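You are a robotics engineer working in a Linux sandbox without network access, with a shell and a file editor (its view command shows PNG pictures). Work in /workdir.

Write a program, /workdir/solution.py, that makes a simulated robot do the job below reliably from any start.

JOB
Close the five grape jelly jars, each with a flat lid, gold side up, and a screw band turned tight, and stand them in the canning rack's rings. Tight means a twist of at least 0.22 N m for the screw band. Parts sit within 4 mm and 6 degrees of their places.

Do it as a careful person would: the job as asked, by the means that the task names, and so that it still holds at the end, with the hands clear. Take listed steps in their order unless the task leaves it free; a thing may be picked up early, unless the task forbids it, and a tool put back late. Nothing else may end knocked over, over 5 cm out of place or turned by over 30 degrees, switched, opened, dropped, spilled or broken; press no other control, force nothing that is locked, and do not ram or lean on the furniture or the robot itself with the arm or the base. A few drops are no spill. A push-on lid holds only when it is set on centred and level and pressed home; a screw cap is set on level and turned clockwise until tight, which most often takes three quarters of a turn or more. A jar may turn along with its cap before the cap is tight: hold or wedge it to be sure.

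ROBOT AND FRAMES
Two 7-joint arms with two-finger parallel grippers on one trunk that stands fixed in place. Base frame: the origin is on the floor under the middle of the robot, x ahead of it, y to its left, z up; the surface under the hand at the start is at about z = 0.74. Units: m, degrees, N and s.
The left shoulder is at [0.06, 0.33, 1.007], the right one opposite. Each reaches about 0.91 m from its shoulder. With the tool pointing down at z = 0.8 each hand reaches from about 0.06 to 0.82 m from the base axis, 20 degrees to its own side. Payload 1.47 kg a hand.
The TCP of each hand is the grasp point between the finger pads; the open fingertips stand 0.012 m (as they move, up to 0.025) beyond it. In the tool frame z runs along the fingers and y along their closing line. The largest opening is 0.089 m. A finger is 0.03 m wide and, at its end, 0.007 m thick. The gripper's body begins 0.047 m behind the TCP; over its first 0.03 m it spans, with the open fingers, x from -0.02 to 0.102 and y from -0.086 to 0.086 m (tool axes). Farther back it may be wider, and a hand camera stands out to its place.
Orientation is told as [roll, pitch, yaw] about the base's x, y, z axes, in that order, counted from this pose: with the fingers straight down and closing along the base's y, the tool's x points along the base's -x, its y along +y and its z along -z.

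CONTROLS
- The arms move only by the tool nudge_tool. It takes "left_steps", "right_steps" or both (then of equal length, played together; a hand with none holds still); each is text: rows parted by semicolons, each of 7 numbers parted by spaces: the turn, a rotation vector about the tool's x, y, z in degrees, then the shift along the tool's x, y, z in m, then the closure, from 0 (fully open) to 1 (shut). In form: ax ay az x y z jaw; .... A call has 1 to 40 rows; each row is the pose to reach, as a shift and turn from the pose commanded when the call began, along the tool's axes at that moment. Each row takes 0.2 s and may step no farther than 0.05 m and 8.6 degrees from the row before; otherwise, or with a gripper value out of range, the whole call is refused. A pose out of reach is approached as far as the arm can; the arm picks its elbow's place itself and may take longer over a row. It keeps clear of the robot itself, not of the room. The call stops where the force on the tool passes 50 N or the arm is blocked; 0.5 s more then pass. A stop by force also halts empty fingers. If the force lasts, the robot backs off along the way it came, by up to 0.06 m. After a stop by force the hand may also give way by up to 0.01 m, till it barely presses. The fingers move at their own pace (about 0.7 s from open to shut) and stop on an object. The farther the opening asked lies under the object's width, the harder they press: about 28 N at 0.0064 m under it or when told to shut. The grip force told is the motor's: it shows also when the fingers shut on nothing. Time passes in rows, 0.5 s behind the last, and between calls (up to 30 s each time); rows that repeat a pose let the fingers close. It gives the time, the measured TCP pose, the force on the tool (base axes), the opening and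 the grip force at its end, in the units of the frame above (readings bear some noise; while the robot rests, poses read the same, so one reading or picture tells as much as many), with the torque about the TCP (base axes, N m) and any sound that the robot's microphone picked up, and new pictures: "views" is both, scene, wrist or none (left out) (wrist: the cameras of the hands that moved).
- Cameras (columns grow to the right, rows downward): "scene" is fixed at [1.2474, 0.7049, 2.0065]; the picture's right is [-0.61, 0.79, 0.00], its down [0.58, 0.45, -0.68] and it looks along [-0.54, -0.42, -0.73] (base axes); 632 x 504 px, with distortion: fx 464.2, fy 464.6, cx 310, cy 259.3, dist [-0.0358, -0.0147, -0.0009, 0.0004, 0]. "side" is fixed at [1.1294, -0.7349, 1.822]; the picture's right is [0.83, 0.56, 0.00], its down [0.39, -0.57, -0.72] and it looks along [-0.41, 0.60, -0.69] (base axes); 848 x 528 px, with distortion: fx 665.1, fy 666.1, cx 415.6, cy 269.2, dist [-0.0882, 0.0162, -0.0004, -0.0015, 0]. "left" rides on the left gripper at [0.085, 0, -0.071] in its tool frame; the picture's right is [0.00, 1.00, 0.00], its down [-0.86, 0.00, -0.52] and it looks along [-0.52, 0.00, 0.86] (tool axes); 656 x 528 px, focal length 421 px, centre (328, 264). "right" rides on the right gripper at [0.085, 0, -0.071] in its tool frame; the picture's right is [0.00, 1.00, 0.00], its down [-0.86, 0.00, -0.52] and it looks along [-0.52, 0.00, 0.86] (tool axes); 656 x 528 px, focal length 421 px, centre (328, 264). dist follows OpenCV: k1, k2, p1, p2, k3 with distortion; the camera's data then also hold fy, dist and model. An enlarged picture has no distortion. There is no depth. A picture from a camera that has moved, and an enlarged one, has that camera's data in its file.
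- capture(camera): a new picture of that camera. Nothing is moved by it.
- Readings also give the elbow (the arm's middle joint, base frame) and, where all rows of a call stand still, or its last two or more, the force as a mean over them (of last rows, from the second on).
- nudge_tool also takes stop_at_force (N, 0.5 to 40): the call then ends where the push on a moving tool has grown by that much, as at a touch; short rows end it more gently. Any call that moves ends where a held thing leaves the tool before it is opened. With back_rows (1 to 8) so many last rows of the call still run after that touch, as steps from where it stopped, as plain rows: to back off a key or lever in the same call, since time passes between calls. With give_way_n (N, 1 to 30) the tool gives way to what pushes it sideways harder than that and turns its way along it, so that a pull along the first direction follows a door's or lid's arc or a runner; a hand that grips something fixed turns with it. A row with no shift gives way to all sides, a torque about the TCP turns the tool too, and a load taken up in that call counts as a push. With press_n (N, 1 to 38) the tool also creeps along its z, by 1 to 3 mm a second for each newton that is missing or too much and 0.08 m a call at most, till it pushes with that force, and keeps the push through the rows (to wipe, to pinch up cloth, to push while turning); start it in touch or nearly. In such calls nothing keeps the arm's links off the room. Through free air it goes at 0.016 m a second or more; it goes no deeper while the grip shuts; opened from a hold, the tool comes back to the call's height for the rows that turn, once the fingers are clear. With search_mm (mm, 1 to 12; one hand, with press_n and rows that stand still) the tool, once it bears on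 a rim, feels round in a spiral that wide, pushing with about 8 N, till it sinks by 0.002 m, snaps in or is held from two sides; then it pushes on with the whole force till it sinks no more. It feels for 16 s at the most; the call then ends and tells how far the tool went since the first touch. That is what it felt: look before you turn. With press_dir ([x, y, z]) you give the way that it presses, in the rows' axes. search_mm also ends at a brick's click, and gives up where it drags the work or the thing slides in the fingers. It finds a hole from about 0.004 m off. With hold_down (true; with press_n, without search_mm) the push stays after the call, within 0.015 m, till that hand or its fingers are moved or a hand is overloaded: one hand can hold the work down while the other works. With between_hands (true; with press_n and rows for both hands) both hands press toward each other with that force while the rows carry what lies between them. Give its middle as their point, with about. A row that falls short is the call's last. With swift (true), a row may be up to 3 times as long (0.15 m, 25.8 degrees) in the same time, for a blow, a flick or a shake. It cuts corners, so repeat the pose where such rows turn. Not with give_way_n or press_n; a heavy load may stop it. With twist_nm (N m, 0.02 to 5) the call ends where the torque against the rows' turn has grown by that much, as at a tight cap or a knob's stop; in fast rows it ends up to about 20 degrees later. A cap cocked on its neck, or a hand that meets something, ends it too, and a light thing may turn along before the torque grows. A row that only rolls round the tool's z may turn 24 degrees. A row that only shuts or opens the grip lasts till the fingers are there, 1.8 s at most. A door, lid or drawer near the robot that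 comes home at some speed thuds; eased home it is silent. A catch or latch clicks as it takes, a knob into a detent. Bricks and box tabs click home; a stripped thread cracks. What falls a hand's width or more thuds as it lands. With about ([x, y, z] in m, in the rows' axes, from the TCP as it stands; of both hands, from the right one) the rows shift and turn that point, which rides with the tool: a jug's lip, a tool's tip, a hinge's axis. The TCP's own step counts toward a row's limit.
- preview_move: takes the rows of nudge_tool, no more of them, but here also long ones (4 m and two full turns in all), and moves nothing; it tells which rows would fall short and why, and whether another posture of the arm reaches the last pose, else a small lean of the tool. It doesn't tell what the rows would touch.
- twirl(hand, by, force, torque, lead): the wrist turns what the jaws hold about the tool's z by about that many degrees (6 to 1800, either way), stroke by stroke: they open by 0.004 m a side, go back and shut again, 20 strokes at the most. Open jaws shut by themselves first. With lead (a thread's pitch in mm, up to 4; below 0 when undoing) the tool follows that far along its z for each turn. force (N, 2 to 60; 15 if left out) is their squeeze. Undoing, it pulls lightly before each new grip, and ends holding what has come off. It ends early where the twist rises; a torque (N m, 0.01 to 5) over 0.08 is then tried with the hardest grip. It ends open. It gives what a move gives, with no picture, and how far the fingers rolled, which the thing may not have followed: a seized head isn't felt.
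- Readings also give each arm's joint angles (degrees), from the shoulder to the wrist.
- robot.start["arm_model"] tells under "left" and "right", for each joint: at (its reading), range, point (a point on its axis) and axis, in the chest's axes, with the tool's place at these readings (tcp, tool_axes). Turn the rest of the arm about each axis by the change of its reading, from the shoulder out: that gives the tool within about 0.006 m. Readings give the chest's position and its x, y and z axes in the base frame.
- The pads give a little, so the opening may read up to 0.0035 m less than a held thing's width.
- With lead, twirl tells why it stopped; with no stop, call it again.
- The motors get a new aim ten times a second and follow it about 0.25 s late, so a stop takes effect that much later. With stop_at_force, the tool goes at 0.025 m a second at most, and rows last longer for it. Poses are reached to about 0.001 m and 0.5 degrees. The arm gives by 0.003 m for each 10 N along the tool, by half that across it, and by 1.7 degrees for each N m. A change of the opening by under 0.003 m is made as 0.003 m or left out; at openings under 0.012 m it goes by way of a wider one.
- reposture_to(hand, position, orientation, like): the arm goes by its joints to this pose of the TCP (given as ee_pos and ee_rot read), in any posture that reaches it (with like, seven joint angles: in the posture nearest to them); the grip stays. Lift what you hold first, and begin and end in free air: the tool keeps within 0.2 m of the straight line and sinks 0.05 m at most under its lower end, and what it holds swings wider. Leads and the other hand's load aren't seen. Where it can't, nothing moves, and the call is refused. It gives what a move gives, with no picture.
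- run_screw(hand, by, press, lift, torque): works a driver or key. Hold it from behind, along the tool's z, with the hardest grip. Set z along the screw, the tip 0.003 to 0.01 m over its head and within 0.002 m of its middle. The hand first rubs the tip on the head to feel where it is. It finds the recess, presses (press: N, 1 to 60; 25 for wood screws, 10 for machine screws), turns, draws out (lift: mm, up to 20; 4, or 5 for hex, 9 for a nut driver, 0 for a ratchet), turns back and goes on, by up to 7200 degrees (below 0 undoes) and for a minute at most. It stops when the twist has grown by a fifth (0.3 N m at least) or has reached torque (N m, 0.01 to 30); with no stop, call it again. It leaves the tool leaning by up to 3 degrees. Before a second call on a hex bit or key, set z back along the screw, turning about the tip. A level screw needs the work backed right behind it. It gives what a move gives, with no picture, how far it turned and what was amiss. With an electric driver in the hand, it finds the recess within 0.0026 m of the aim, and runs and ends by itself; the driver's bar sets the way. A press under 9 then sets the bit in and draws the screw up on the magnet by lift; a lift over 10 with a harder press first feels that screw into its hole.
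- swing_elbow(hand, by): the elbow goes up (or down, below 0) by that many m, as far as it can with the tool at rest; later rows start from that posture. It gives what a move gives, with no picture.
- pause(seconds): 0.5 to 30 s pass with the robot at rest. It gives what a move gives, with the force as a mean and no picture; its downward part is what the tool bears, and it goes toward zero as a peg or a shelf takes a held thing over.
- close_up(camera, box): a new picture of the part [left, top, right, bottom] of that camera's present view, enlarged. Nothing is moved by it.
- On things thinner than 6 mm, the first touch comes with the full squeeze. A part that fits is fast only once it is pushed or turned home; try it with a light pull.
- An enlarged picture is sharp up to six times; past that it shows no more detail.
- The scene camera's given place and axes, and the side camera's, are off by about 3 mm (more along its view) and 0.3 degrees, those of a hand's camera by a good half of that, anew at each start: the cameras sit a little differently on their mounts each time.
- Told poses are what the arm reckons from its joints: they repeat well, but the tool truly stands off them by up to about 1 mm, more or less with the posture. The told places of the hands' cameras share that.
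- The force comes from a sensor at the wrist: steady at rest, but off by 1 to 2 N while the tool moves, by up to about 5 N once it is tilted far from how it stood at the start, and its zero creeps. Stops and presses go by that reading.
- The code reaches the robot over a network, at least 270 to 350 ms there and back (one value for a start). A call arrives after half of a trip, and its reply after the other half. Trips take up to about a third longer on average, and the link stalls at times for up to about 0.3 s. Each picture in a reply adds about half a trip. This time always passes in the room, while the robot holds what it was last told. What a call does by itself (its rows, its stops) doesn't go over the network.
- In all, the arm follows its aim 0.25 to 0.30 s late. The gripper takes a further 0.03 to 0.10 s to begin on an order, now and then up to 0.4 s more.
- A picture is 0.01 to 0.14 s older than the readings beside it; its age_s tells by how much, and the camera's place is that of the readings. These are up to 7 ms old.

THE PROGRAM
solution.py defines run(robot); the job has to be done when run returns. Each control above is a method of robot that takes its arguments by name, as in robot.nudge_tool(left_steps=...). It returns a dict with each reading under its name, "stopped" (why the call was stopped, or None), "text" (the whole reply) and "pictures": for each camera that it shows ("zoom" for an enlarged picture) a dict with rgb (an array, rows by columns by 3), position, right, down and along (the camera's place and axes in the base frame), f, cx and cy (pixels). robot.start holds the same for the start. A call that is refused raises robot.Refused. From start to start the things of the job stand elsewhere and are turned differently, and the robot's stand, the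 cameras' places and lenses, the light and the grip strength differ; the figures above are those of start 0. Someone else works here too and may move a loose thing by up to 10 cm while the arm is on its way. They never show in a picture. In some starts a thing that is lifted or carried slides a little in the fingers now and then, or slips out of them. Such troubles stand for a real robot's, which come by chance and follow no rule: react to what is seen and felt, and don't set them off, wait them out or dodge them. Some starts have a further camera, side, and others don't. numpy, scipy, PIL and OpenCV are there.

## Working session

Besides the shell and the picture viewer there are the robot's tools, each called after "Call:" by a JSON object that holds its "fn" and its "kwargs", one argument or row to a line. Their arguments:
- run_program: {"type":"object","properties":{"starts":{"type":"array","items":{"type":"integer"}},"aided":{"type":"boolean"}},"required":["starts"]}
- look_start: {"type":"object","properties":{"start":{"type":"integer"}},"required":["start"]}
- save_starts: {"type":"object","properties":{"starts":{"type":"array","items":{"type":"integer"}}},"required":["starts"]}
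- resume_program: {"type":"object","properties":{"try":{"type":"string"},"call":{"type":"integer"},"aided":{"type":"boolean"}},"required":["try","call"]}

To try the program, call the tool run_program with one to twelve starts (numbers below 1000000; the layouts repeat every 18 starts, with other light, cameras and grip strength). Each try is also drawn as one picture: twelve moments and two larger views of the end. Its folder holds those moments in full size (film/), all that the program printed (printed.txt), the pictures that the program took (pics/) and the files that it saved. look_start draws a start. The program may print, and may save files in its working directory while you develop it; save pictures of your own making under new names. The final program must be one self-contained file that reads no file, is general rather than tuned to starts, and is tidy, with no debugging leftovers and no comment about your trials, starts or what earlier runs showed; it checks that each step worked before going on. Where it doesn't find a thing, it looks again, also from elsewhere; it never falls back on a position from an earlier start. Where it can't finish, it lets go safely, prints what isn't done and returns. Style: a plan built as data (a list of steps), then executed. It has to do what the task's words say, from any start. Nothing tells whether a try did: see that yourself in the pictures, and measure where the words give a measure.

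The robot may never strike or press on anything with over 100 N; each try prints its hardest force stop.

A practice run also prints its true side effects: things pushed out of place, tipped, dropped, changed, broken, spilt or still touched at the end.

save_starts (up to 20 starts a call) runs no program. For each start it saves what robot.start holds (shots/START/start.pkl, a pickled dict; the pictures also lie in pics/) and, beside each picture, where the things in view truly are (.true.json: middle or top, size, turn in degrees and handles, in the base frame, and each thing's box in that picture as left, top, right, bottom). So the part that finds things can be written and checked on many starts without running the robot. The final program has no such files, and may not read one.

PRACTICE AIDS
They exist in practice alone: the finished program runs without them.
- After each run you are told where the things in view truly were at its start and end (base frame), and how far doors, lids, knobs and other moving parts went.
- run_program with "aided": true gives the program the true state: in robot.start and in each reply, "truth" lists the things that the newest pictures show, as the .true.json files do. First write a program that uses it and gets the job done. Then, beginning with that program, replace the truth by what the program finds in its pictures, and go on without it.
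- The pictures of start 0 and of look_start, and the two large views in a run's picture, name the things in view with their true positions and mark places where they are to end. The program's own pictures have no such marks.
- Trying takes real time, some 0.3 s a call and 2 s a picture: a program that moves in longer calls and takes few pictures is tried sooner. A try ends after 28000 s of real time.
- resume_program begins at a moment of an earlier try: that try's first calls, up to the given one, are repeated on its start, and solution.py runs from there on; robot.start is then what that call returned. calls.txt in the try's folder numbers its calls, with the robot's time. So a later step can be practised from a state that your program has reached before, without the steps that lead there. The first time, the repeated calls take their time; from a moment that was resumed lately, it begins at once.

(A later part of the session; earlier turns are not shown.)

```bash
cd /workdir && head -c 29000 src/e_job.py
```

```text
# ------------------------------------------------------------------------------- the workbench

JAR_COUNT = 5
LID_SEAT = 0.002
BAND_SEAT = 0.0105
TIGHT_SEAT = 0.004
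NO_JAR, JAR_OPEN, LID_ON, LID_CENTRED, BAND_ON, BAND_TIGHT, RACKED = range(7)

Kind = namedtuple('Kind', 'name shape spot used_at viewpoints')
PART_VIEWPOINTS = ((0.54, -0.14), (0.56, 0.0), (0.5, -0.28), (0.66, -0.12), (0.46, 0.1))
JAR_VIEWPOINTS = ((0.58, 0.43), (0.52, 0.3), (0.68, 0.52), (0.48, 0.55), (0.5, 0.1))
JARS = Kind('jar', JAR, spot_jars, JAR_OPEN, JAR_VIEWPOINTS)
LIDS = Kind('lid', LID, spot_lids, LID_ON, PART_VIEWPOINTS)
BANDS = Kind('band', BAND, spot_bands, BAND_ON, PART_VIEWPOINTS)


class Bench:
    """What is known about the table, and the ways to look at things on it and to handle them."""

    def __init__(self, robot):
        self.left, self.right = Hand(robot, 'left'), Hand(robot, 'right')
        self.loose = {JARS: [], LIDS: [], BANDS: []}
        self.homes = {}
        self.failed_grasps = []
        self.rack = None
        self.filled = []
        self.place = None
        self.jar = None
        self.stage = NO_JAR

    def jar_tops(self):
        """The tops of the jars in the rack and of the jar at work."""
        tops = [self.rack.ring(index) + CLOSED_JAR.height * UP for index in self.filled]
        return tops + ([self.jar.top + BAND_SEAT * UP] if self.jar else [])

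    def posts(self, without=None):
        """All that is known to stand on the table, as rows of x, y, top and radius."""
        posts = [(*top, 0.034) for top in self.jar_tops()]
        for kind, parts in self.loose.items():
            posts += [(*(part.top + 0.003 * UP), kind.shape.radius + 0.001) for part in parts]
        if without is not None:
            posts = [post for post in posts if apart(post, without) > 0.025]
        if self.rack:
            posts += [(*(self.rack.centre + 0.033 * UP), Rack.RADIUS + 0.001)]
            posts += [(*point, 0.012) for point in self.rack.handles()]
        return np.array(posts).reshape(-1, 4)

    def balls(self, hand):
        """What blocks this hand's view: its fingers, its load and the jars."""
        tops = self.jar_tops() + [jar.top for jar in self.loose[JARS]]
        jars = [(*(top - depth * UP), 0.036) for top in tops for depth in (0.015, 0.045, 0.075)]
        return np.r_[hand.balls(), np.reshape(jars, (-1, 4))]

    # Finding and measuring

    def survey(self, hand, *kinds):
        """Looks down from one place after another until all loose parts of these kinds show."""
        found = {kind: [] for kind in kinds}
        in_the_way = np.reshape([(*top, 0.02) for top in self.jar_tops()], (-1, 4))
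        for x, y in kinds[0].viewpoints:
            view = hand.look_down(x, y, 1.17)
            for kind, parts in found.items():
                for part in kind.spot(view):
                    beyond = part.top + 0.03 * unit(part.top - view.origin)
                    if (in_sight(view, beyond[None], in_the_way)[0]
                            and all(apart(part.top, other.top) > 0.04 for other in parts)):
                        parts.append(part)
            if all(len(parts) + len(self.filled) + (self.stage >= kind.used_at) >= JAR_COUNT
                   for kind, parts in found.items()):
                break
        self.loose.update(found)

    def find_rack(self, hand):
        """Looks down on the rack from close by, and from higher up where it isn't seen there."""
        viewpoints = [(0.56, 0.14, 1.17), (0.6, 0.04, 1.12), (0.62, 0.24, 1.12)]
        if self.rack:
            viewpoints.insert(0, (*(self.rack.centre[:2] - [0.06, 0]), 0.99))
        for viewpoint in viewpoints:
            view = hand.look_down(*viewpoint)
            rack = fit_rack(view, self.rack, self.balls(hand)) if self.rack else None
            if rack is None or rack.score < RACK_SURE:
                rack = spot_rack(view, self.balls(hand))
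            if rack.score > RACK_FOUND:
                self.rack = rack.numbered_like(self.rack) if self.rack else rack
                return
        raise Trouble('the rack is not to be seen')

    def choose_work_place(self):
        """A bare spot in front of the rack where both hands have room."""
        for offset in ((-0.17, 0.0), (-0.2, 0.05), (-0.14, -0.05)):
            view = self.left.look_down(*(self.rack.centre[:2] + offset), 1.08)
            points, room = bare_table(view, self.rack)
            points, room = points[::4, ::4].reshape(-1, 3), room[::4, ::4].ravel()
            posts = self.posts()
            needed = np.where(posts[:, 2] > 0.82, 0.09, 0.05) + posts[:, 3]
            spare = (apart(points[:, None], posts) - needed).min(axis=1)
            fitting = ((room > 0.042) & (spare > -0.012) & (points[:, 0] < self.rack.centre[0])
                       & (apart(points, self.right.shoulder) < 0.69))
            merit = (np.minimum(room, 0.06) + np.minimum(spare, 0.01)
                     - 0.1 * np.abs(points[:, 0] - 0.46) - 0.05 * np.abs(points[:, 1] - 0.12))
            if fitting.any():
                return points[fitting][merit[fitting].argmax()]
        raise Trouble('there is no free place to work at')

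    def see_on_jar(self, hand, shape, seat, lean=17.0):
        """The place of a part that should lie this far over the work jar's rim, or None."""
        return hand.measure(shape, Fit(self.jar.top + seat * UP), lean)

    def note_jar(self, point):
        self.jar = Fit(at_height(point, self.jar.top[2]))

    # Taking and setting down

    def pick(self, hand, kind, near):
        """Takes the loose part of this kind that lies nearest to a point; tells the grasp."""
        parts = self.loose[kind]
        if not parts:
            raise Trouble(f'no {kind.name} is to be seen')
        guess = min(parts, key=lambda part: apart(part.top, near))
        self.homes[kind.shape] = guess
        grasp = self.fetch(hand, kind.shape, guess)
        parts[:] = [other for other in parts if other is not guess]
        return grasp

    def fetch(self, hand, shape, guess, tilts=GRASP_TILTS):
        """Looks closely at a part, grips it and lifts it a little; tells the grasp."""
        posts = self.posts(without=guess.top)
        spurned = [heading for top, heading in self.failed_grasps if apart(top, guess.top) < 0.025]
        grasp = plan_grasp(hand, shape, guess, posts, tilts, spurned)
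        try:
            hand.opening = OPEN
            hand.travel(Pose(guess.top + 0.06 * UP, grasp.pose.axes))
            part = hand.measure(shape, guess)
            if part is None:
                raise Trouble('a part is not where it was seen')
            if lean_of(part) < 3:
                part = part._replace(axis=UP)
            grasp = plan_grasp(hand, shape, part, posts, tilts, spurned)
            hand.take(shape, part, grasp.pose)
        except Trouble:
            self.failed_grasps.append((guess.top, grasp.heading))
            raise
        return grasp

    def set_down(self, hand, part, heading):
        """Sets the load down so, with the hand in reach, clear of things and near a heading."""
        outline, posts = hand.outline(), self.posts(without=part.top)
        options = []
        for turn in range(-90, 91, 10):
            pose = hand.placing(part.top, hand.bearing(part.top) + turn, part.axis)
            if hand.reaches(pose):
                gap = clearance(pose.position + outline[:48] @ pose.axes.T, posts)
                swerve = abs(hand.bearing(part.top) + turn - heading) + abs(turn)
                options.append((0.003 * swerve - 100 * min(gap, 0.02), pose))
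        if not options:
            raise Trouble(f'the {hand.name} hand cannot reach the place')
        pose = min(options, key=lambda option: option[0])[1]
        hand.carry(shifted(pose, 0.03 * UP), posts)
        if hand.feel_toward(shifted(pose, 0.012 * UP), force=5):
            raise Trouble('something is in the way of setting a part down')
        if hand.lower(pose, past=0.06) is None:
            raise Trouble('a part did not come to rest')
        hand.let_go()
        hand.rise(0.08)

    def line_up(self, hand, under, seat):
        """Measures the load and the work jar's top from one pose; the pose that stacks them."""
        heading = hand.bearing(self.jar.top) + 45
        guess = Fit(self.jar.top + seat * UP)
        axes = hand.placing(guess.top, heading).axes
        hand.carry(Pose(guess.top - axes @ PAST_THE_LOAD, axes), self.posts())
        hand.measure_load()
        below = fit_part(hand.zoom(guess.top, 0.09), under, guess, lean=0)
        if below.score < under.least_score:
            raise Trouble('the jar is not to be seen as it was left')
        self.note_jar(below.top)
        return hand.placing(at_height(below.top, guess.top[2] + hand.load.shape.height), heading)


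# --------------------------------------------------------------------------------------- job

THREAD_LEAD = 0.006
TIGHT_TWIST = 0.45
LEAST_TWIST = 0.3
FLUSH_WIDTH = 0.0608
HOLD_HEADING = 12.0
STROKE = 104.0


class Job(Bench):
    """The steps of the job. Each ends with a check, and raises Trouble where that fails."""

    def get_ready(self):
        """Turns both hands so that their cameras look at the table from its far side."""
        for hand in (self.left, self.right):
            hand.fly(Pose(np.array([0.45, 0.4 * hand.side, 1.08]), tool_axes(0.0, 10)))

    def find_parts(self):
        self.survey(self.right, LIDS, BANDS)
        self.right.park()
        if not self.loose[BANDS]:
            raise Trouble('no band is to be seen')

    def find_jars_and_rack(self):
        self.survey(self.left, JARS)
        self.find_rack(self.left)
        self.left.park()

    def calibrate(self, hand):
        """Measures how a hand's camera sits, by looking at one band from several sides."""
        if not self.loose[BANDS]:
            self.find_parts()
        shoulders = np.array([self.left.shoulder, self.right.shoulder])
        band = min(self.loose[BANDS], key=lambda part: apart(part.top, shoulders).max())
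        sightings = []
        for turn, tilt, distance in ((-90, 10, 0.11), (-90, -10, 0.13), (0, 0, 0.1), (0, 25, 0.1),
                                     (90, -10, 0.13), (90, 10, 0.11)):
            axes = tool_axes(hand.bearing(band.top) + turn, tilt)
            hand.travel(Pose(band.top - distance * axes[:, 2], axes))
            view = hand.zoom(band.top, 0.1)
            fit = fit_part(view, BAND, band)
            if fit.score > BAND.least_score:
                sightings.append((view, fit))
                band = fit
        hand.park()
        if len(sightings) < 5:
            raise Trouble('the band did not show from all sides')
        mount, misfit = solve_mount(sightings)
        if misfit > 0.0015:
            raise Trouble('the views of the band do not agree')
        hand.mount = mount

    def bring_jar(self):
        """Stands the next open jar at the work place."""
        hand = self.left
        self.survey(hand, JARS)
        if self.place is None or all(apart(jar.top, self.place) > 0.1 for jar in self.loose[JARS]):
            self.place = self.choose_work_place()
        grasp = self.pick(hand, JARS, self.place)
        rim = Fit(self.place + JAR.height * UP)
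        self.set_down(hand, rim, grasp.heading)
        jar = hand.measure(JAR, rim)
        if jar is None or abs(jar.top[2] - rim.top[2]) > 0.006:
            raise Trouble('the jar does not stand at the work place')
        self.jar = Fit(at_height(jar.top, rim.top[2]))
        self.find_rack(hand)
        hand.park()

    def lay_lid(self):
        """Lays a lid on the work jar."""
        hand = self.right
        self.survey(hand, LIDS, BANDS)
        self.pick(hand, LIDS, self.jar.top)
        pose = self.line_up(hand, JAR, 0.0)
        hand.move(shifted(pose, 0.018 * UP), step=0.015)
        hand.settle(shifted(pose, 0.011 * UP))
        if hand.lower(pose, past=0.009, force=2.5) is None:
            raise Trouble('the jar is not under the lid')
        hand.let_go()
        hand.rise(0.06)
        lid = self.see_on_jar(hand, LID, LID_SEAT)
        if lid is None or apart(lid.top, self.jar.top) > 0.008:
            raise Trouble('the lid does not lie on the jar')

    def centre_lid(self):
        """Brings the lid flush with the neck, by closing the fingers on both from two sides."""
        hand = self.right
        flush = [self.pinch_neck(hand, turn) < FLUSH_WIDTH for turn in (-45, 45)]
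        hand.rise(0.05)
        lid = self.see_on_jar(hand, LID, LID_SEAT)
        if lid is None:
            raise Trouble('the lid does not lie on the jar')
        if not all(flush) or apart(lid.top, self.jar.top) > 0.004:
            self.lift_lid(hand, lid, 45 if flush[1] else -45)
            raise Trouble('the lid had caught on the rim')
        self.note_jar(lid.top)

    def pinch_neck(self, hand, turn):
        """Closes the fingers on lid and neck and opens them again; tells the width they had."""
        axes = tool_axes(hand.bearing(self.jar.top) + turn)
        pose = Pose(self.jar.top + (TIP - 0.006) * UP, axes)
        hand.opening = 0.082
        hand.travel(shifted(pose, 0.02 * UP))
        if hand.feel_toward(pose, force=6):
            raise Trouble('the fingers came down on the jar')
        width = hand.close_on(LID, spare=0.008)
        hand.let_go()
        return width

    def lift_lid(self, hand, lid, turn):
        """Takes a lid that lies askew off the work jar, with the fingertips just over the rim."""
        axes = tool_axes(hand.bearing(self.jar.top) + turn)
        for height in (0.0, 0.001, 0.002):
            pose = Pose(at_height(lid.top, self.jar.top[2] + TIP + height), axes)
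            hand.take(LID, lid, pose)
            if hand.weight < JAR_WEIGHT / 2:
                hand.rise(0.04)
                hand.measure_load()
                return
            hand.lower(pose, past=0.005)
            hand.let_go()

    def set_band(self):
        """Sets a band level on the work jar's neck."""
        hand = self.right
        if not self.loose[BANDS]:
            self.survey(hand, LIDS, BANDS)
        self.pick(hand, BANDS, self.jar.top)
        for _ in range(4):
            pose = self.line_up(hand, LID, LID_SEAT)
            hand.move(shifted(pose, 0.015 * UP), step=0.015)
            hand.settle(shifted(pose, 0.004 * UP))
            if hand.lower(pose, past=0.017, force=4) is None:
                hand.measure_load()
            height = hand.held().top[2] - self.jar.top[2] - BAND_SEAT
            if height < -0.006:
                raise Trouble('the jar is not under the band')
            if height < 0.004:
                break
            hand.ease_up()
        else:
            raise Trouble('the band does not go over the lid')
        hand.let_go()
        hand.rise(0.06)
        band = self.see_on_jar(hand, CLOSED_JAR, BAND_SEAT)
        if band is None or not self.seated(band):
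            raise Trouble('the band does not sit on the neck')
        self.note_jar(band.top)

    def seated(self, band):
        return band.top[2] - self.jar.top[2] < BAND_SEAT + 0.004 and lean_of(band) < 4

    def tighten_band(self):
        """Screws the band tight with the left hand while the right hand holds the jar."""
        hand = self.left
        self.hold_jar()
        hand.opening = 2 * BAND.radius + 0.011
        hand.travel(Pose(self.jar.top + 0.07 * UP, tool_axes(HOLD_HEADING)))
        band = self.see_on_jar(hand, CLOSED_JAR, 0.008)
        if band is None:
            raise Trouble('the band is not to be seen on the jar')
        twist = self.screw_down(hand, band)
        hand.rise(0.06)
        tight = self.see_on_jar(hand, CLOSED_JAR, TIGHT_SEAT)
        hand.park()
        self.release_jar()
        if twist < LEAST_TWIST:
            raise Trouble('the band did not come tight')
        if tight is None or tight.top[2] > self.jar.top[2] + TIGHT_SEAT + 0.004:
            raise Trouble('the band is tight but not down on the jar')

    def hold_jar(self):
        """Takes hold of the work jar from the side, low enough to leave the band free."""
        hand = self.right
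        axes = tool_axes(HOLD_HEADING, 83)
        pose = Pose(self.jar.top - 0.041 * UP - 0.008 * axes[:, 2], axes)
        before = shifted(pose, -0.08 * axes[:, 2])
        hand.opening = OPEN
        hand.fly(Pose(np.array([0.45, -0.1, 1.0]), tool_axes(20.0)))
        hand.reposture(shifted(before, [0, -0.08, 0.17]), SIDE_POSTURE)
        hand.move(before, step=0.03)
        guess = Fit(self.jar.top + BAND_SEAT * UP)
        band = fit_part(hand.zoom(guess.top, 0.1), CLOSED_JAR, guess, lean=7)
        if band.score < 0.42 or apart(band.top, guess.top) > 0.006:
            raise Trouble('the jar is not to be seen as it was left')
        if hand.feel_toward(pose, force=8):
            raise Trouble('the fingers met something on their way round the jar')
        hand.close_on(JAR)

    def screw_down(self, hand, band):
        """Turns the band stroke by stroke until it is tight; tells the twist that was reached."""
        start = Pose(band.top + 0.003 * UP, tool_axes(HOLD_HEADING + STROKE / 2))
        hand.move(shifted(start, 0.03 * UP), step=0.02)
        if hand.feel_toward(start, force=6):
            raise Trouble('the fingers came down on the band')
        turned = twist = 0.0
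        while twist < 0.2 and turned < 900:
            hand.move(shifted(start, -min(turned / 360, 1.2) * THREAD_LEAD * UP))
            rest = hand.reading('torque')[2]
            hand.close_on(BAND)
            stopped = hand.roll(STROKE, 6.5, THREAD_LEAD, twist_nm=0.25)
            stroke = turn_between(start, hand.pose)
            turned += max(stroke, 30)
            twist = hand.reading('torque')[2] - rest
            for _ in range(8 if stopped or twist > 0.15 else 0):
                if twist >= TIGHT_TWIST:
                    break
                hand.roll(1.9, 1.0, 0.0)
                twist = max(twist, hand.reading('torque')[2] - rest)
            hand.let_go()
            if twist < 0.2:
                hand.roll(-stroke, 22.0, 0.0)
        return twist

    def release_jar(self):
        """Lets go of the work jar and takes the holding hand back up."""
        hand = self.right
        hand.grip(OPEN)
        if hand.pose.position[2] < 0.9:
            back = shifted(hand.pose, -0.08 * hand.pose.axes[:, 2])
            hand.move(back, step=0.02)
            hand.move(shifted(back, [0, -0.08, 0.17]))
        hand.reposture(Pose(np.array([0.43, -0.3, 1.02]), tool_axes(10.0)), TOP_POSTURE)

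    def rack_jar(self):
        """Stands the closed jar in the free ring that is farthest from the work place."""
        hand = self.left
        self.find_rack(hand)
        free = [index for index in range(JAR_COUNT) if index not in self.filled]
        index = max(free, key=lambda k: apart(self.rack.ring(k), self.place))
        top = self.rack.ring(index) + CLOSED_JAR.height * UP
        aim = plan_grasp(hand, CLOSED_JAR, Fit(top), self.posts(without=self.jar.top))
        jar = self.jar._replace(top=self.jar.top + TIGHT_SEAT * self.jar.axis)
        self.fetch(hand, CLOSED_JAR, jar, tilts=[aim.tilt])
        over = hand.placing(top + (Rack.RING_HEIGHT + 0.012) * UP, aim.heading)
        hand.carry(over, self.posts(without=self.jar.top))
        for offset in ((0, 0, 0), *(0.0025 * toward(np.arange(0, 360, 90.0)))):
            rack = fit_rack(hand.look(), self.rack, self.balls(hand))
            if rack.score < RACK_FOUND:
                raise Trouble('the rack is not where it was seen')
            self.rack = rack
            hand.measure_load()
            top = self.rack.ring(index) + CLOSED_JAR.height * UP
            pose = hand.placing(top + offset, aim.heading)
            hand.settle(shifted(pose, (Rack.RING_HEIGHT + 0.004) * UP))
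            height = hand.lower(pose, past=0.008)
            if height is not None and height < 0.008:
                break
            hand.move(shifted(pose, (Rack.RING_HEIGHT + 0.012) * UP), step=0.005)
        else:
            raise Trouble('the jar does not go down into its ring')
        hand.let_go()
        hand.rise(0.06)
        jar = hand.measure(CLOSED_JAR, Fit(top))
        if jar is None or self.ring_of(jar) != index:
            raise Trouble('the jar does not stand in its ring')
        self.filled.append(index)
        self.jar = None

    def ring_of(self, jar):
        """The ring in which a closed jar stands, or None."""
        for index in range(JAR_COUNT):
            miss = jar.top - self.rack.ring(index) - CLOSED_JAR.height * UP
            if np.linalg.norm(miss) < 0.007 and lean_of(jar) < 3:
                return index
        return None

    def check_rack(self):
        """Looks at each ring once more; a jar that doesn't stand in it is due again."""
        self.find_rack(self.left)
        for index in sorted(self.filled):
            rim = self.rack.ring(index) + JAR.height * UP
            shape, part = self.recognise(self.left, rim)
            if shape is not CLOSED_JAR or self.ring_of(part) != index:
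                self.filled.remove(index)
                self.jar, self.stage = Fit(rim), BAND_TIGHT
                raise Trouble('a jar does not show in its ring')

    def clear_hands(self):
        """Puts back what a hand still holds, and takes both hands up and aside."""
        for hand in (self.left, self.right):
            if hand.load:
                self.put_back(hand)
            hand.let_go()
            if hand.sideways:
                self.release_jar()
            hand.park()

    # After a setback

    def put_back(self, hand):
        """Takes a load, which may hang lower now, back to where it lay or else straight down."""
        shape, top, axis = hand.load
        hand.load = Load(shape, top - (top - TIP * UP) @ axis * axis, axis)
        home = self.homes.get(shape, Fit(self.place + shape.height * UP))
        for _ in range(2):
            if hand.load:
                with suppress(Trouble):
                    hand.ease_up()
                    self.set_down(hand, home, hand.bearing(home.top))
        if hand.load:
            hand.feel_toward(Pose(at_height(hand.pose.position, TABLE_Z), hand.pose.axes), force=3)

    def recover(self):
        """Frees the hands, and finds out anew where things are and how far the work jar is."""
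        self.clear_hands()
        self.loose[LIDS], self.loose[BANDS] = [], []
        if self.rack:
            self.find_rack(self.left)
        shape, part = self.find_work_jar(self.left) if self.jar else (None, None)
        self.left.park()
        in_place = part is not None and apart(part.top, self.place) < 0.015
        if shape is FALLEN_JAR:
            self.stand_up(self.left, part)
        elif shape is CLOSED_JAR and self.stage == BAND_TIGHT:
            self.jar = Fit(part.top - TIGHT_SEAT * part.axis, part.axis)
            if self.ring_of(part) is not None:
                self.filled.append(self.ring_of(part))
                self.jar, self.stage = None, NO_JAR
        elif shape is CLOSED_JAR:
            self.note_jar(part.top)
            self.stage = BAND_ON
            if not (in_place and self.seated(part)):
                self.lift_band(part)
                raise Trouble('the band had to come off again')
        elif shape is LIDDED_JAR:
            self.stage = LID_ON
            if not in_place:
                self.note_jar(part.top)
                self.fetch(self.left, LIDDED_JAR, part)
                self.note_jar(self.place)
                raise Trouble('the jar has to go back to the work place')
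            self.note_jar((part.top + self.jar.top) / 2)
        elif in_place and lean_of(part) < 3:
            self.note_jar(part.top)
            self.stage = JAR_OPEN
        else:
            self.jar, self.stage = None, NO_JAR

    def find_work_jar(self, hand):
        """What the top of the work jar looks like now, and its place; an open one may be missed."""
        last = self.jar.top
        for offset in ((-0.05, 0.0), (0.08, 0.03), (-0.02, -0.12), (-0.02, 0.14)):
            view = hand.look_down(*(self.place[:2] + offset), 1.17)
            others = np.array([ball for ball in self.balls(hand) if apart(ball, last) > 0.001])
            tops = [jar.top for jar in spot_jars(view) if apart(jar.top, last) < 0.03]
            tops += [jar.top for jar in spot_covered_jars(view)
                     if all(apart(jar.top, self.rack.ring(index)) > 0.02 for index in self.filled)]
            if all(apart(top, last) > 0.03 for top in tops):
                tops.append(last)
            for top in sorted(tops, key=lambda top: apart(top, last)):
                shape, part = self.recognise(hand, at_height(top, last[2]))
                if shape in (LIDDED_JAR, CLOSED_JAR) or (shape and apart(top, last) < 0.03):
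                    return shape, part
            for patch in spot_fallen_jars(view, others) if self.stage == BAND_TIGHT else ():
                part = self.see_fallen_jar(hand, view.origin, *patch)
                if part is not None:
                    return FALLEN_JAR, part
        if self.stage == BAND_TIGHT:
            raise Trouble('the closed jar is not to be seen')
        return None, None

    def recognise(self, hand, rim):
        """The shape and the place of the top of a jar with its rim about there, if there is one."""
        heading = hand.bearing(rim)
        poses = [Pose(rim + 0.075 * UP, tool_axes(heading, tilt)) for tilt in (10, 30, 50)]
        poses = [pose for pose in poses if hand.reaches(pose)]
        if not poses:
            return None, None
        hand.opening = OPEN
        hand.travel(poses[0])
        view = hand.zoom(rim, 0.11)
        band = fit_part(view, CLOSED_JAR, Fit(rim + BAND_SEAT * UP), lean=30)
        if band.score > CLOSED_JAR.least_score:
            return CLOSED_JAR, band
        fits = [(shape, fit_part(view, shape, Fit(rim), lean=30)) for shape in (LIDDED_JAR, JAR)]
        shape, fit = max(fits, key=lambda pair: pair[1].score - pair[0].least_score)
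        return (shape, fit) if fit.score > shape.least_score + 0.05 else (None, None)

    def see_fallen_jar(self, hand, eye, middle, direction):
        """Looks for the band at both ends of a jar that lay or leaned there, seen from the eye."""
        rising = (eye - middle) / (eye - middle)[2]
        for end in (direction, -direction):
            view = hand.look_from(middle + 0.21 * end + 0.24 * UP, middle + 0.05 * end + 0.015 * UP)
            if view is None:
                continue
            guesses = [Fit(middle + height * rising + 0.052 * axis, axis)
                       for height in (0.004, 0.024) for axis in (end, unit(end + 0.5 * UP))]
            fits = [fit_part(view, FALLEN_JAR, guess, lean=20) for guess in guesses]
            part = fit_part(view, FALLEN_JAR, max(fits, key=lambda fit: fit.score))
            if part.score > FALLEN_JAR.least_score:
                return part
        return None

    def stand_up(self, hand, jar):
        """Takes a closed jar that has fallen over, and stands it at the work place again."""
        self.jar = Fit(self.place + JAR.height * UP)
        grasp = plan_grasp(hand, FALLEN_JAR, jar, self.posts(without=self.place), tilts=(-50, 50))
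        hand.take(FALLEN_JAR, jar, grasp.pose)
        self.set_down(hand, Fit(self.place + FALLEN_JAR.height * UP), grasp.heading)

    def lift_band(self, band):
        """Takes the band off the work jar; where its thread has caught, the jar comes along."""
        hand = self.right
        self.fetch(hand, BAND, band)
        if hand.weight > JAR_WEIGHT / 2:
            hand.load = hand.load._replace(shape=CLOSED_JAR)
            self.note_jar(self.place)


# -------------------------------------------------------------------------------------- plan

TRIES = 8

Step = namedtuple('Step', 'title action jar stage', defaults=(None, None))


def make_plan(job):
    """The steps in their order; those on a jar name the stage that they bring it to."""
    plan = [Step('get ready', job.get_ready),
            Step('find the lids and bands', job.find_parts),
            Step('find the jars and the rack', job.find_jars_and_rack),
            Step('calibrate the right camera', lambda: job.calibrate(job.right)),
            Step('calibrate the left camera', lambda: job.calibrate(job.left))]
    for jar in range(1, JAR_COUNT + 1):
        plan += [Step(f'bring jar {jar} to the work place', job.bring_jar, jar, JAR_OPEN),
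                 Step(f'lay a lid on jar {jar}', job.lay_lid, jar, LID_ON),
                 Step(f'centre the lid of jar {jar}', job.centre_lid, jar, LID_CENTRED),
                 Step(f'set a band on jar {jar}', job.set_band, jar, BAND_ON),
                 Step(f'tighten the band of jar {jar}', job.tighten_band, jar, BAND_TIGHT),
                 Step(f'stand jar {jar} in the rack', job.rack_jar, jar, RACKED)]
    return plan + 
```

```bash
cd /workdir && tail -c +28900 src/e_job.py; echo ------; cat faults.py f2.py; echo ------; cat exp_head.py x4.py; echo -----; cat dev.py; cat tr.sh c.sh
```

```text
                 Step(f'stand jar {jar} in the rack', job.rack_jar, jar, RACKED)]
    return plan + [Step('check the rack', job.check_rack),
                   Step('take the hands clear', job.clear_hands)]


def run(robot):
    job = Job(robot)
    plan = make_plan(job)
    finished, setbacks, upset = set(), Counter(), False

    def still_to_do():
        reached = (len(job.filled) + 1, job.stage)
        return [step for step in plan
                if ((step.jar, step.stage) > reached if step.jar else step.title not in finished)]

    while (steps := still_to_do()) and setbacks[steps[0].title] < TRIES:
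        step = steps[0]
        try:
            if upset:
                job.recover()
                upset = False
                continue
            step.action()
            finished.add(step.title)
            job.stage = (step.stage or NO_JAR) % RACKED
        except (Trouble, robot.Refused) as trouble:
            print(f'Setback at "{step.title}": {trouble}')
            setbacks[step.title] += 1
            upset = True
    if steps:
        try:
            job.clear_hands()
        except (Trouble, robot.Refused) as trouble:
            print(f'The hands could not be taken clear: {trouble}')
        print('Not done:', '; '.join(step.title for step in steps))
    else:
        print('All five jars are closed tight and stand in the rack.')
------


# ======== development: fault injection (not part of the final program) ========
_KEYS = [0.4866, 0.4639, 0.4433, 0.3935, 0.4794, 0.4288, 0.4596, 0.4352, 0.4233, 0.4927, 0.4144, 0.4381, 0.5192, 0.3736, 0.4674, 0.4415, 0.3678, 0.4445]
_F = {'armed': None}
def _truth(job, tag):
    job.left.robot.capture(camera='scene')
    _log('   TRUTH', tag, [(t['name'][-4:], t['centre'], t['tilt']) for t in _S['last'] if t['tilt'] > 2 or t['centre'][2] < 0.755 or t['centre'][0] < 0.56 and abs(t['centre'][1] - 0.12) < 0.13])
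def _keep(job, f):
    homes, jar = dict(job.homes), job.jar
    try: f()
    finally: job.homes, job.jar = homes, jar
    _truth(job, 'after fault')
def move_jar(shape, d):
    def f(job):
        def g():
            seat = {JAR: 0, LIDDED_JAR: LID_SEAT, CLOSED_JAR: TIGHT_SEAT}[shape]
            job.right.park()
            top = job.jar.top + seat * UP
            gr = job.fetch(job.left, shape, Fit(top)); job.note_jar(top + [*d, 0])
            job.set_down(job.left, Fit(top + [*d, 0]), gr.heading); job.left.park()
        _keep(job, g)
    return f
def slide_jar(d):
    def f(job):
        def g():
            job.hold_jar(); h = job.right
            h.move(shifted(h.pose, [0, 0, 0.003])); h.move(shifted(h.pose, [*d, 0]), step=0.01); h.move(shifted(h.pose, [0, 0, -0.003])); job.release_jar()
        _keep(job, g)
    return f
def move_lids(*zs):
    def f(job):
        def g():
            h = job.right; job.survey(h, LIDS, BANDS)
            lids = sorted(job.loose[LIDS], key=lambda p: apart(p.top, job.jar.top))
            far = max(p.top[0] for p in lids); low = min(p.top[1] for p in lids)
            for lid, z in zip(lids, zs):
                gr = job.fetch(h, LID, lid); job.loose[LIDS] = [p for p in job.loose[LIDS] if p is not lid]
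                to = np.array([*z[0](lid.top, far, low), z[1]]); job.set_down(h, Fit(to), gr.heading)
                _F.setdefault('want', []).append(to)
        _keep(job, g)
    return f
def arm(**k):
    def f(job): _F['armed'] = k
    return f
_pick = Bench.pick
def _pk(s, hand, kind, near):
    if kind is LIDS and _F.get('want'):
        near = _F['want'][0]
        g = _pick(s, hand, kind, near); _F['want'].pop(0); return g
    return _pick(s, hand, kind, near)
Bench.pick = _pk
_carry, _take, _lower, _fetch = Hand.carry, Hand.take, Hand.lower, Bench.fetch
def _cy(h, goal, posts):
    a = _F['armed']
    if a and 'drop' in a and h.load and h.load.shape is a['drop']:
        _F['armed'] = None
        poses = plan_carry(h, goal, posts); n = int(len(poses) * a['share'])
        if n: h.move(*poses[:n], step=0.025)
        _log('   FAULT drop from', h.held().top.round(3)); op = h.opening
        h.grip(float(h.reading('width')) + 0.012); h.robot.pause(seconds=1.5); h.opening = op; _truth(_F['job'], 'after drop')
    if a and 'loosen' in a and h.load and h.load.shape is a['loosen']:
        _F['armed'] = None; _F['row'] = a['share']
        try: return _carry(h, goal, posts)
        finally: _truth(_F['job'], 'after loosening')
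    return _carry(h, goal, posts)
_play = Hand.play
def _pl(h, rows, **options):
    share = _F.pop('row', None)
    if share is None: return _play(h, rows, **options)
    k = int(share * (len(rows) - 1)); jaw = np.clip(1 - h.opening / OPEN, 0, 1); loose = 1 - (float(h.reading('width')) + 0.005) / OPEN
    _log('   FAULT loosen in row', k + 1, 'of', len(rows))
    text = ';'.join(' '.join(f'{v:.5f}' for v in (*t, *s, loose if i == k else jaw)) for i, (t, s) in enumerate(rows))
    h.reply = h.robot.nudge_tool(**{f'{h.name}_steps': text}, **options)
    return h.reply['stopped']
Hand.play = _pl
def _tk(h, shape, part, pose):
    a = _F['armed']
    if a and 'slide' in a and shape is a['slide']:
        _F['armed'] = None; _log('   FAULT slide', a['by'], a['turn'])
        R = Rotation.from_rotvec(np.radians(a['turn']) * pose.axes[:, 1]).as_matrix(); d = pose.axes @ a['by']
        part = Fit(pose.position + d + R @ (part.top - pose.position), R @ part.axis); pose = Pose(pose.position + d, R @ pose.axes)
    return _take(h, shape, part, pose)
def _lw(h, pose, past, force=3.0):
    a = _F['armed']
    if a and 'miss' in a and h.load and h.load.shape is a['miss']:
        _F['armed'] = None; _log('   FAULT miss'); pose = shifted(pose, a['by']); h.move(shifted(h.pose, a['by']))
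        if a.get('blind'): _lower(h, pose, past, force); return 0.0
    return _lower(h, pose, past, force)
def _ft(s, hand, shape, guess, tilts=GRASP_TILTS):
    a = _F['armed']
    if a and 'rack' in a and shape is CLOSED_JAR:
        _F['armed'] = None; _log('   FAULT rack'); hand.grip(0.0); c = s.rack.centre + 0.01 * toward(s.rack.heading)
        hand.travel(Pose(c + 0.09 * UP, tool_axes(0.0))); hand.move(Pose(c + 0.05 * UP, tool_axes(0.0)), step=0.005)
        hand.move(shifted(hand.pose, a['rack']), step=0.005); hand.rise(0.08); hand.grip(OPEN); _truth(s, 'after push'); _log([t for t in _S['last'] if 'rack' in t['name']][0]['centre'])
    return _fetch(s, hand, shape, guess, tilts)
Hand.carry, Hand.take, Hand.lower, Bench.fetch = _cy, _tk, _lw, _ft
def _make_plan2(job, inner=make_plan):
    _F['job'] = job
    start = int(np.argmin(np.abs(np.array(_KEYS) - job.left.reading('ee_pos')[0])))
    faults = dict(FAULTS[start]); _log('faults for', start, list(faults))
    def wrap(st):
        def act():
            f = faults.pop((st.jar, st.title.split()[0]), None)
            if f: _log('== FAULT before', st.title, 'call', _S['n']); f(job)
            return st.action()
        return st._replace(action=act)
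    last = max(k[0] for k in FAULTS[start])
    return [wrap(s) for s in inner(job) if (s.jar or 0) <= last and (s.title != 'check the rack' or last == 5)]
make_plan = _make_plan2
_v = lambda x, y: np.array([x, y, 0.0])
_d = lambda a, b: {(1,'stand'): arm(loosen=CLOSED_JAR, share=a), (2,'stand'): arm(loosen=CLOSED_JAR, share=b)}
FAULTS = {
 0: _d(0.15, 0.3),
 1: _d(0.45, 0.6),
 2: {(1,'lay'): move_jar(JAR, (0.0, 0.06)), (2,'set'): move_jar(LIDDED_JAR, (0.005, 0.07))},
 3: {(1,'tighten'): slide_jar((0.0, 0.05)), (2,'stand'): move_jar(CLOSED_JAR, (0.01, 0.06))},
 5: {(1,'lay'): arm(miss=LID, by=_v(0.0,-0.08)), (1,'set'): arm(miss=BAND, by=_v(0.0,-0.08)), (2,'bring'): arm(loosen=JAR, share=0.7)},
 6: {(1,'set'): arm(slide=BAND, by=[0.006,0,0], turn=10), (1,'stand'): arm(loosen=CLOSED_JAR, share=0.25), (2,'stand'): arm(loosen=CLOSED_JAR, share=0.2)},
 8: _d(0.35, 0.9),
 9: {(1,'stand'): arm(loosen=CLOSED_JAR, share=0.75), (2,'stand'): arm(slide=CLOSED_JAR, by=[0.005,0,-0.004], turn=10)},
 10: {(1,'lay'): arm(miss=LID, by=_v(0.006,0.003)), (2,'set'): arm(miss=BAND, by=_v(0.003,0.002), blind=1)},
 13: _d(0.2, 0.5),
 14: _d(0.55, 0.8),
 16: {(1,'lay'): arm(miss=LID, by=_v(0.0,0.014)), (2,'lay'): arm(loosen=LID, share=0.8)},
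}
------

np.set_printoptions(legacy='1.25', suppress=True, linewidth=220, precision=4)
class _R:
    def __init__(s, r):
        s._r = r; s.Refused = r.Refused; s.start = dict(r.start); pics = {}
        for n in ('left', 'right'): pics[n] = r.capture(camera=n)['pictures'][n]
        s.start['pictures'] = pics; s.start.setdefault('chest position', [0, 0, 1.007])
    def __getattr__(s, n): return getattr(s._r, n)
def truth(robot, cam, near, r=0.06):
    return [(t['name'][-4:], t['centre'], t['tilt']) for t in robot.capture(camera=cam)['truth'] if apart(t['centre'], near) < r]
ML=[-0.7,0.3,-2.4,0,-0.01,-0.01]
def setup29(robot):
    r = _R(robot); job = Job(r)
    job.left.mount = np.r_[np.array(ML[:3]) / 1e3, np.radians(ML[3:])]
    job.rack = Rack(np.array([0.7093, 0.1428, 0.7393]), 0.1, 0.8)
    job.filled = [k for k in range(5) if apart(job.rack.ring(k), [0.649, 0.099]) > 0.02]
    job.place = np.array([0.5365, 0.111, 0.74]); job.jar = Fit(np.array([0.5365, 0.1104, 0.836])); job.stage = BAND_TIGHT
    return r, job
def state(r, job, tag):
    T = r.capture(camera='scene')['truth']
    J = [(t['name'][-4:], t['centre'], t['tilt']) for t in T if ('jar' in t['name'] or 'lid' in t['name']) and all(apart(t['centre'], job.rack.ring(k)) > 0.006 for k in job.filled)]
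    print(tag, J); _log('TRUTH', tag, J); return J
def restore(r, job):
    for k in range(3):
        try:
            job.recover(); return True
        except (Trouble, r.Refused) as e: print('  trouble', e)
def run(robot):
    r, job = setup29(robot); h = job.left
    h.opening = 0.0; h.clamped = 0.0648
    h.hold(CLOSED_JAR, Fit(np.array([0.5357, 0.1107, 0.8384 + 0.0146])))
    index = [k for k in range(5) if k not in job.filled][0]
    top = job.rack.ring(index) + CLOSED_JAR.height * UP
    aim = plan_grasp(h, CLOSED_JAR, Fit(top), job.posts(without=job.jar.top))
    over = h.placing(top + (Rack.RING_HEIGHT + 0.012) * UP, aim.heading)
    h.follow(plan_carry(h, over, job.posts(without=job.jar.top)), 0.025, stop_at_force=3.2)
    h.load = None; state(r, job, 'slipped')
    restore(r, job); J = state(r, job, 'restored')
    for H in PUSHES:
        if not J or J[0][2] > 2: break
        c = at_height(J[0][1], 0.84); h.grip(0.0); ax = tool_axes((H + 180) % 180 - 90 if abs(H) > 90 else H - 90 * np.sign(H))
        h.travel(Pose(c - 0.055 * toward(H) + 0.008 * UP, ax)); h.follow([Pose(c + 0.03 * toward(H) + 0.008 * UP, ax)], 0.006); h.rise(0.08)
        state(r, job, 'pushed %d' % H); restore(r, job); J = state(r, job, 'restored')
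-----


# ======== development logging (not part of the final program) ========
import time as _time, pickle as _pickle, traceback as _tb
np.set_printoptions(legacy='1.25', suppress=True, linewidth=220)
_S = {'truth': {}, 'n': 0, 'log': open('log.txt', 'w'), 'last': None, 'clock': 0}
def _log(*a): print(*a, file=_S['log'], flush=True)
class _Proxy:
    def __init__(s, r): s._r = r; s.start = r.start; s.Refused = r.Refused; s._note(r.start)
    def _note(s, rep):
        if rep.get('truth'):
            _S['last'] = rep['truth']
    def __getattr__(s, name):
        f = getattr(s._r, name)
        def call(**kw):
            _S['n'] += 1
            t0 = _time.time()
            try: rep = f(**kw); _S['tc'] = _S.get('tc', 0) + _time.time() - t0
            except s._r.Refused as e:
                _log(_S['n'], name, 'REFUSED', e); raise
            s._note(rep)
            h = kw.get('hand') or ('left' if 'left_steps' in kw else 'right' if 'right_steps' in kw else None)
            if h and h + '_ee_pos' in rep:
                ex = {k: v for k, v in rep.items() if 'joints allow' not in k and not k.startswith(('left_', 'right_', 'chest')) and k not in ('text', 'pictures', 'truth', 'clock') and v is not None}
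                opt = {k: v for k, v in kw.items() if k in ('stop_at_force', 'twist_nm', 'press_n')}
                _S['clock'] = rep['clock']
                _log(_S['n'], name[:5], h[0], len(kw.get(h + '_steps', '').split(';')), opt or '', 't', rep['clock'], *[str(rep.get(h + '_' + k)).replace(' ', '') for k in ('ee_pos', 'ee_rot', 'wrist_force')], 'tz', rep[h + '_torque'][2], 'w', rep[h + '_width'], rep[h + '_grip_force'], str([round(a) for a in rep[h + '_joint angles']]).replace(' ', ''), 'r%.0f' % (_time.time() - t0), {k[-12:]: str(v)[:110] for k, v in ex.items()} or '')
            return rep
        return call
_fit_part, _fit_rack, _solve_mount, _run, _make_plan = fit_part, fit_rack, solve_mount, run, make_plan
def _near(name, p):
    T = [t for t in (_S['last'] or []) if name in t['name']]
    return min(T, key=lambda t: np.linalg.norm(np.array(t['centre']) - p)) if T else None
def fit_part(view, shape, guess, lean=17.0):
    f = _fit_part(view, shape, guess, lean)
    name = 'jar' if shape is JAR else 'lid' if shape in (LID, LIDDED_JAR) else 'band'
    h = {'jar': .048, 'lid': .002, 'band': .0085}[name]; c = f.top - h * f.axis; t = _near(name, c)
    _log('   fit' if lean else '   lvl', _S['n'], name, f.top.round(4), 'tilt', angle_between(f.axis, UP).round(1), 'score', round(float(f.score), 2), 'moved', ((f.top - guess.top) * 1e3).round(1), *(('ERR', ((c - t['centre']) * 1e3).round(1), t['tilt']) if t else ()))
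    im = view.rgb.astype(np.uint8).copy(); T = swing(UP, f.axis); P, _ = shape.outline((view.origin - f.top) @ T)
    for p in view.project(f.top + P @ T.T): cv2.circle(im, tuple(int(v) for v in np.rint(np.clip(p, -999, 1999) * 16)), 20, (255, 0, 0), -1, cv2.LINE_AA, 4)
    cv2.putText(im, '%d %s %.2f' % (_S['n'], name, f.score), (5, 50), 0, 1, (0, 255, 255), 2)
    cv2.imwrite('fit_%04d.jpg' % _S['n'], im[..., ::-1])
    return f
def fit_rack(view, guess, balls, evidence=None):
    r = _fit_rack(view, guess, balls, evidence)
    if evidence is None:
        t = _near('rack', r.centre)
        _log('   rack', _S['n'], r.centre.round(4), round(float(r.heading), 1), 'score', round(float(r.score), 2), 'moved', ((r.centre - guess.centre) * 1e3).round(1), *(('ERR', ((r.centre - at_height(t['centre'], .74)) * 1e3).round(1), round(float((r.heading - t['yaw'] + 90) % 360 - 180), 1)) if t else ()))
        im = view.rgb.astype(np.uint8).copy(); P = r.wires()[0]
        for p in view.project(P[in_sight(view, P, balls)]): cv2.circle(im, tuple(int(v) for v in np.rint(p * 16)), 14, (255, 0, 0), -1, cv2.LINE_AA, 4)
        cv2.putText(im, '%d rack %.2f' % (_S['n'], r.score), (5, 30), 0, 1, (0, 0, 255), 2)
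        cv2.imwrite('fit_%04d.jpg' % _S['n'], im[..., ::-1])
    return r
def solve_mount(s):
    m, e = _solve_mount(s); _log('   mount', (m[:3] * 1e3).round(1), np.degrees(m[3:]).round(2), 'misfit', round(e * 1e3, 2)); return m, e
_Trouble_init = Trouble.__init__
def _tinit(s, *a): _log('!!!! TROUBLE', _S['n'], *a); _Trouble_init(s, *a)
Trouble.__init__ = _tinit
_survey = Bench.survey
def _sv(s, hand, *k):
    _survey(s, hand, *k); _log('   survey', _S['n'], *[(x.name, [tuple((p.top[:2] * 1e3).round().astype(int)) for p in s.loose[x]]) for x in k])
Bench.survey = _sv
_rec = Job.recover
def _rc(s):
    _log('== RECOVER call', _S['n'], 'stage', s.stage); _rec(s); _log('   recovered stage', s.stage, s.jar)
Job.recover = _rc
def make_plan(job):
    def wrap(st):
        def act():
            _log('==', st.title, 'call', _S['n'], 'real', round(_time.time() - _S['t0']), 'in calls', round(_S.get('tc', 0))); return st.action()
        return st._replace(action=act)
    return [wrap(s) for s in _make_plan(job)]
def run(robot):
    _S['t0'] = _time.time(); r = _Proxy(robot)
    try: _run(r)
    except Exception: _log(_tb.format_exc()); print(_tb.format_exc()[-600:])
    rep = r.capture(camera='scene')
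    for t in rep.get('truth') or []: _log('END', t['name'], t['centre'], t['yaw'], t['tilt'])
    print('calls', _S['n'], 'clock', _S['clock'], 'real', round(_time.time() - _S['t0']))
#!/bin/bash
# tr.sh rundir before after width : context of each trouble
grep -B${2:-8} -A${3:-3} TROUBLE runs/$1/log.txt | sed -e 's/ \[[-0-9,]*\] r[0-9]*//' -e "s/{'stop_at_force': /{F/" | cut -c1-${4:-220}
#!/bin/bash
sed -e 's/ r[0-9]* / /' -e "s/{'stop_at_force': /{F/" -e 's/ tz [-0-9.]*//' -e "s/'stopped': 'stopped in//" -e 's/ t [0-9.]* / /' | if [ "$2" = j ]; then cat; else sed -e 's/ \[[-0-9]*\(,[-0-9]*\)\{6\}\]//'; fi | cut -c1-${1:-170}
```

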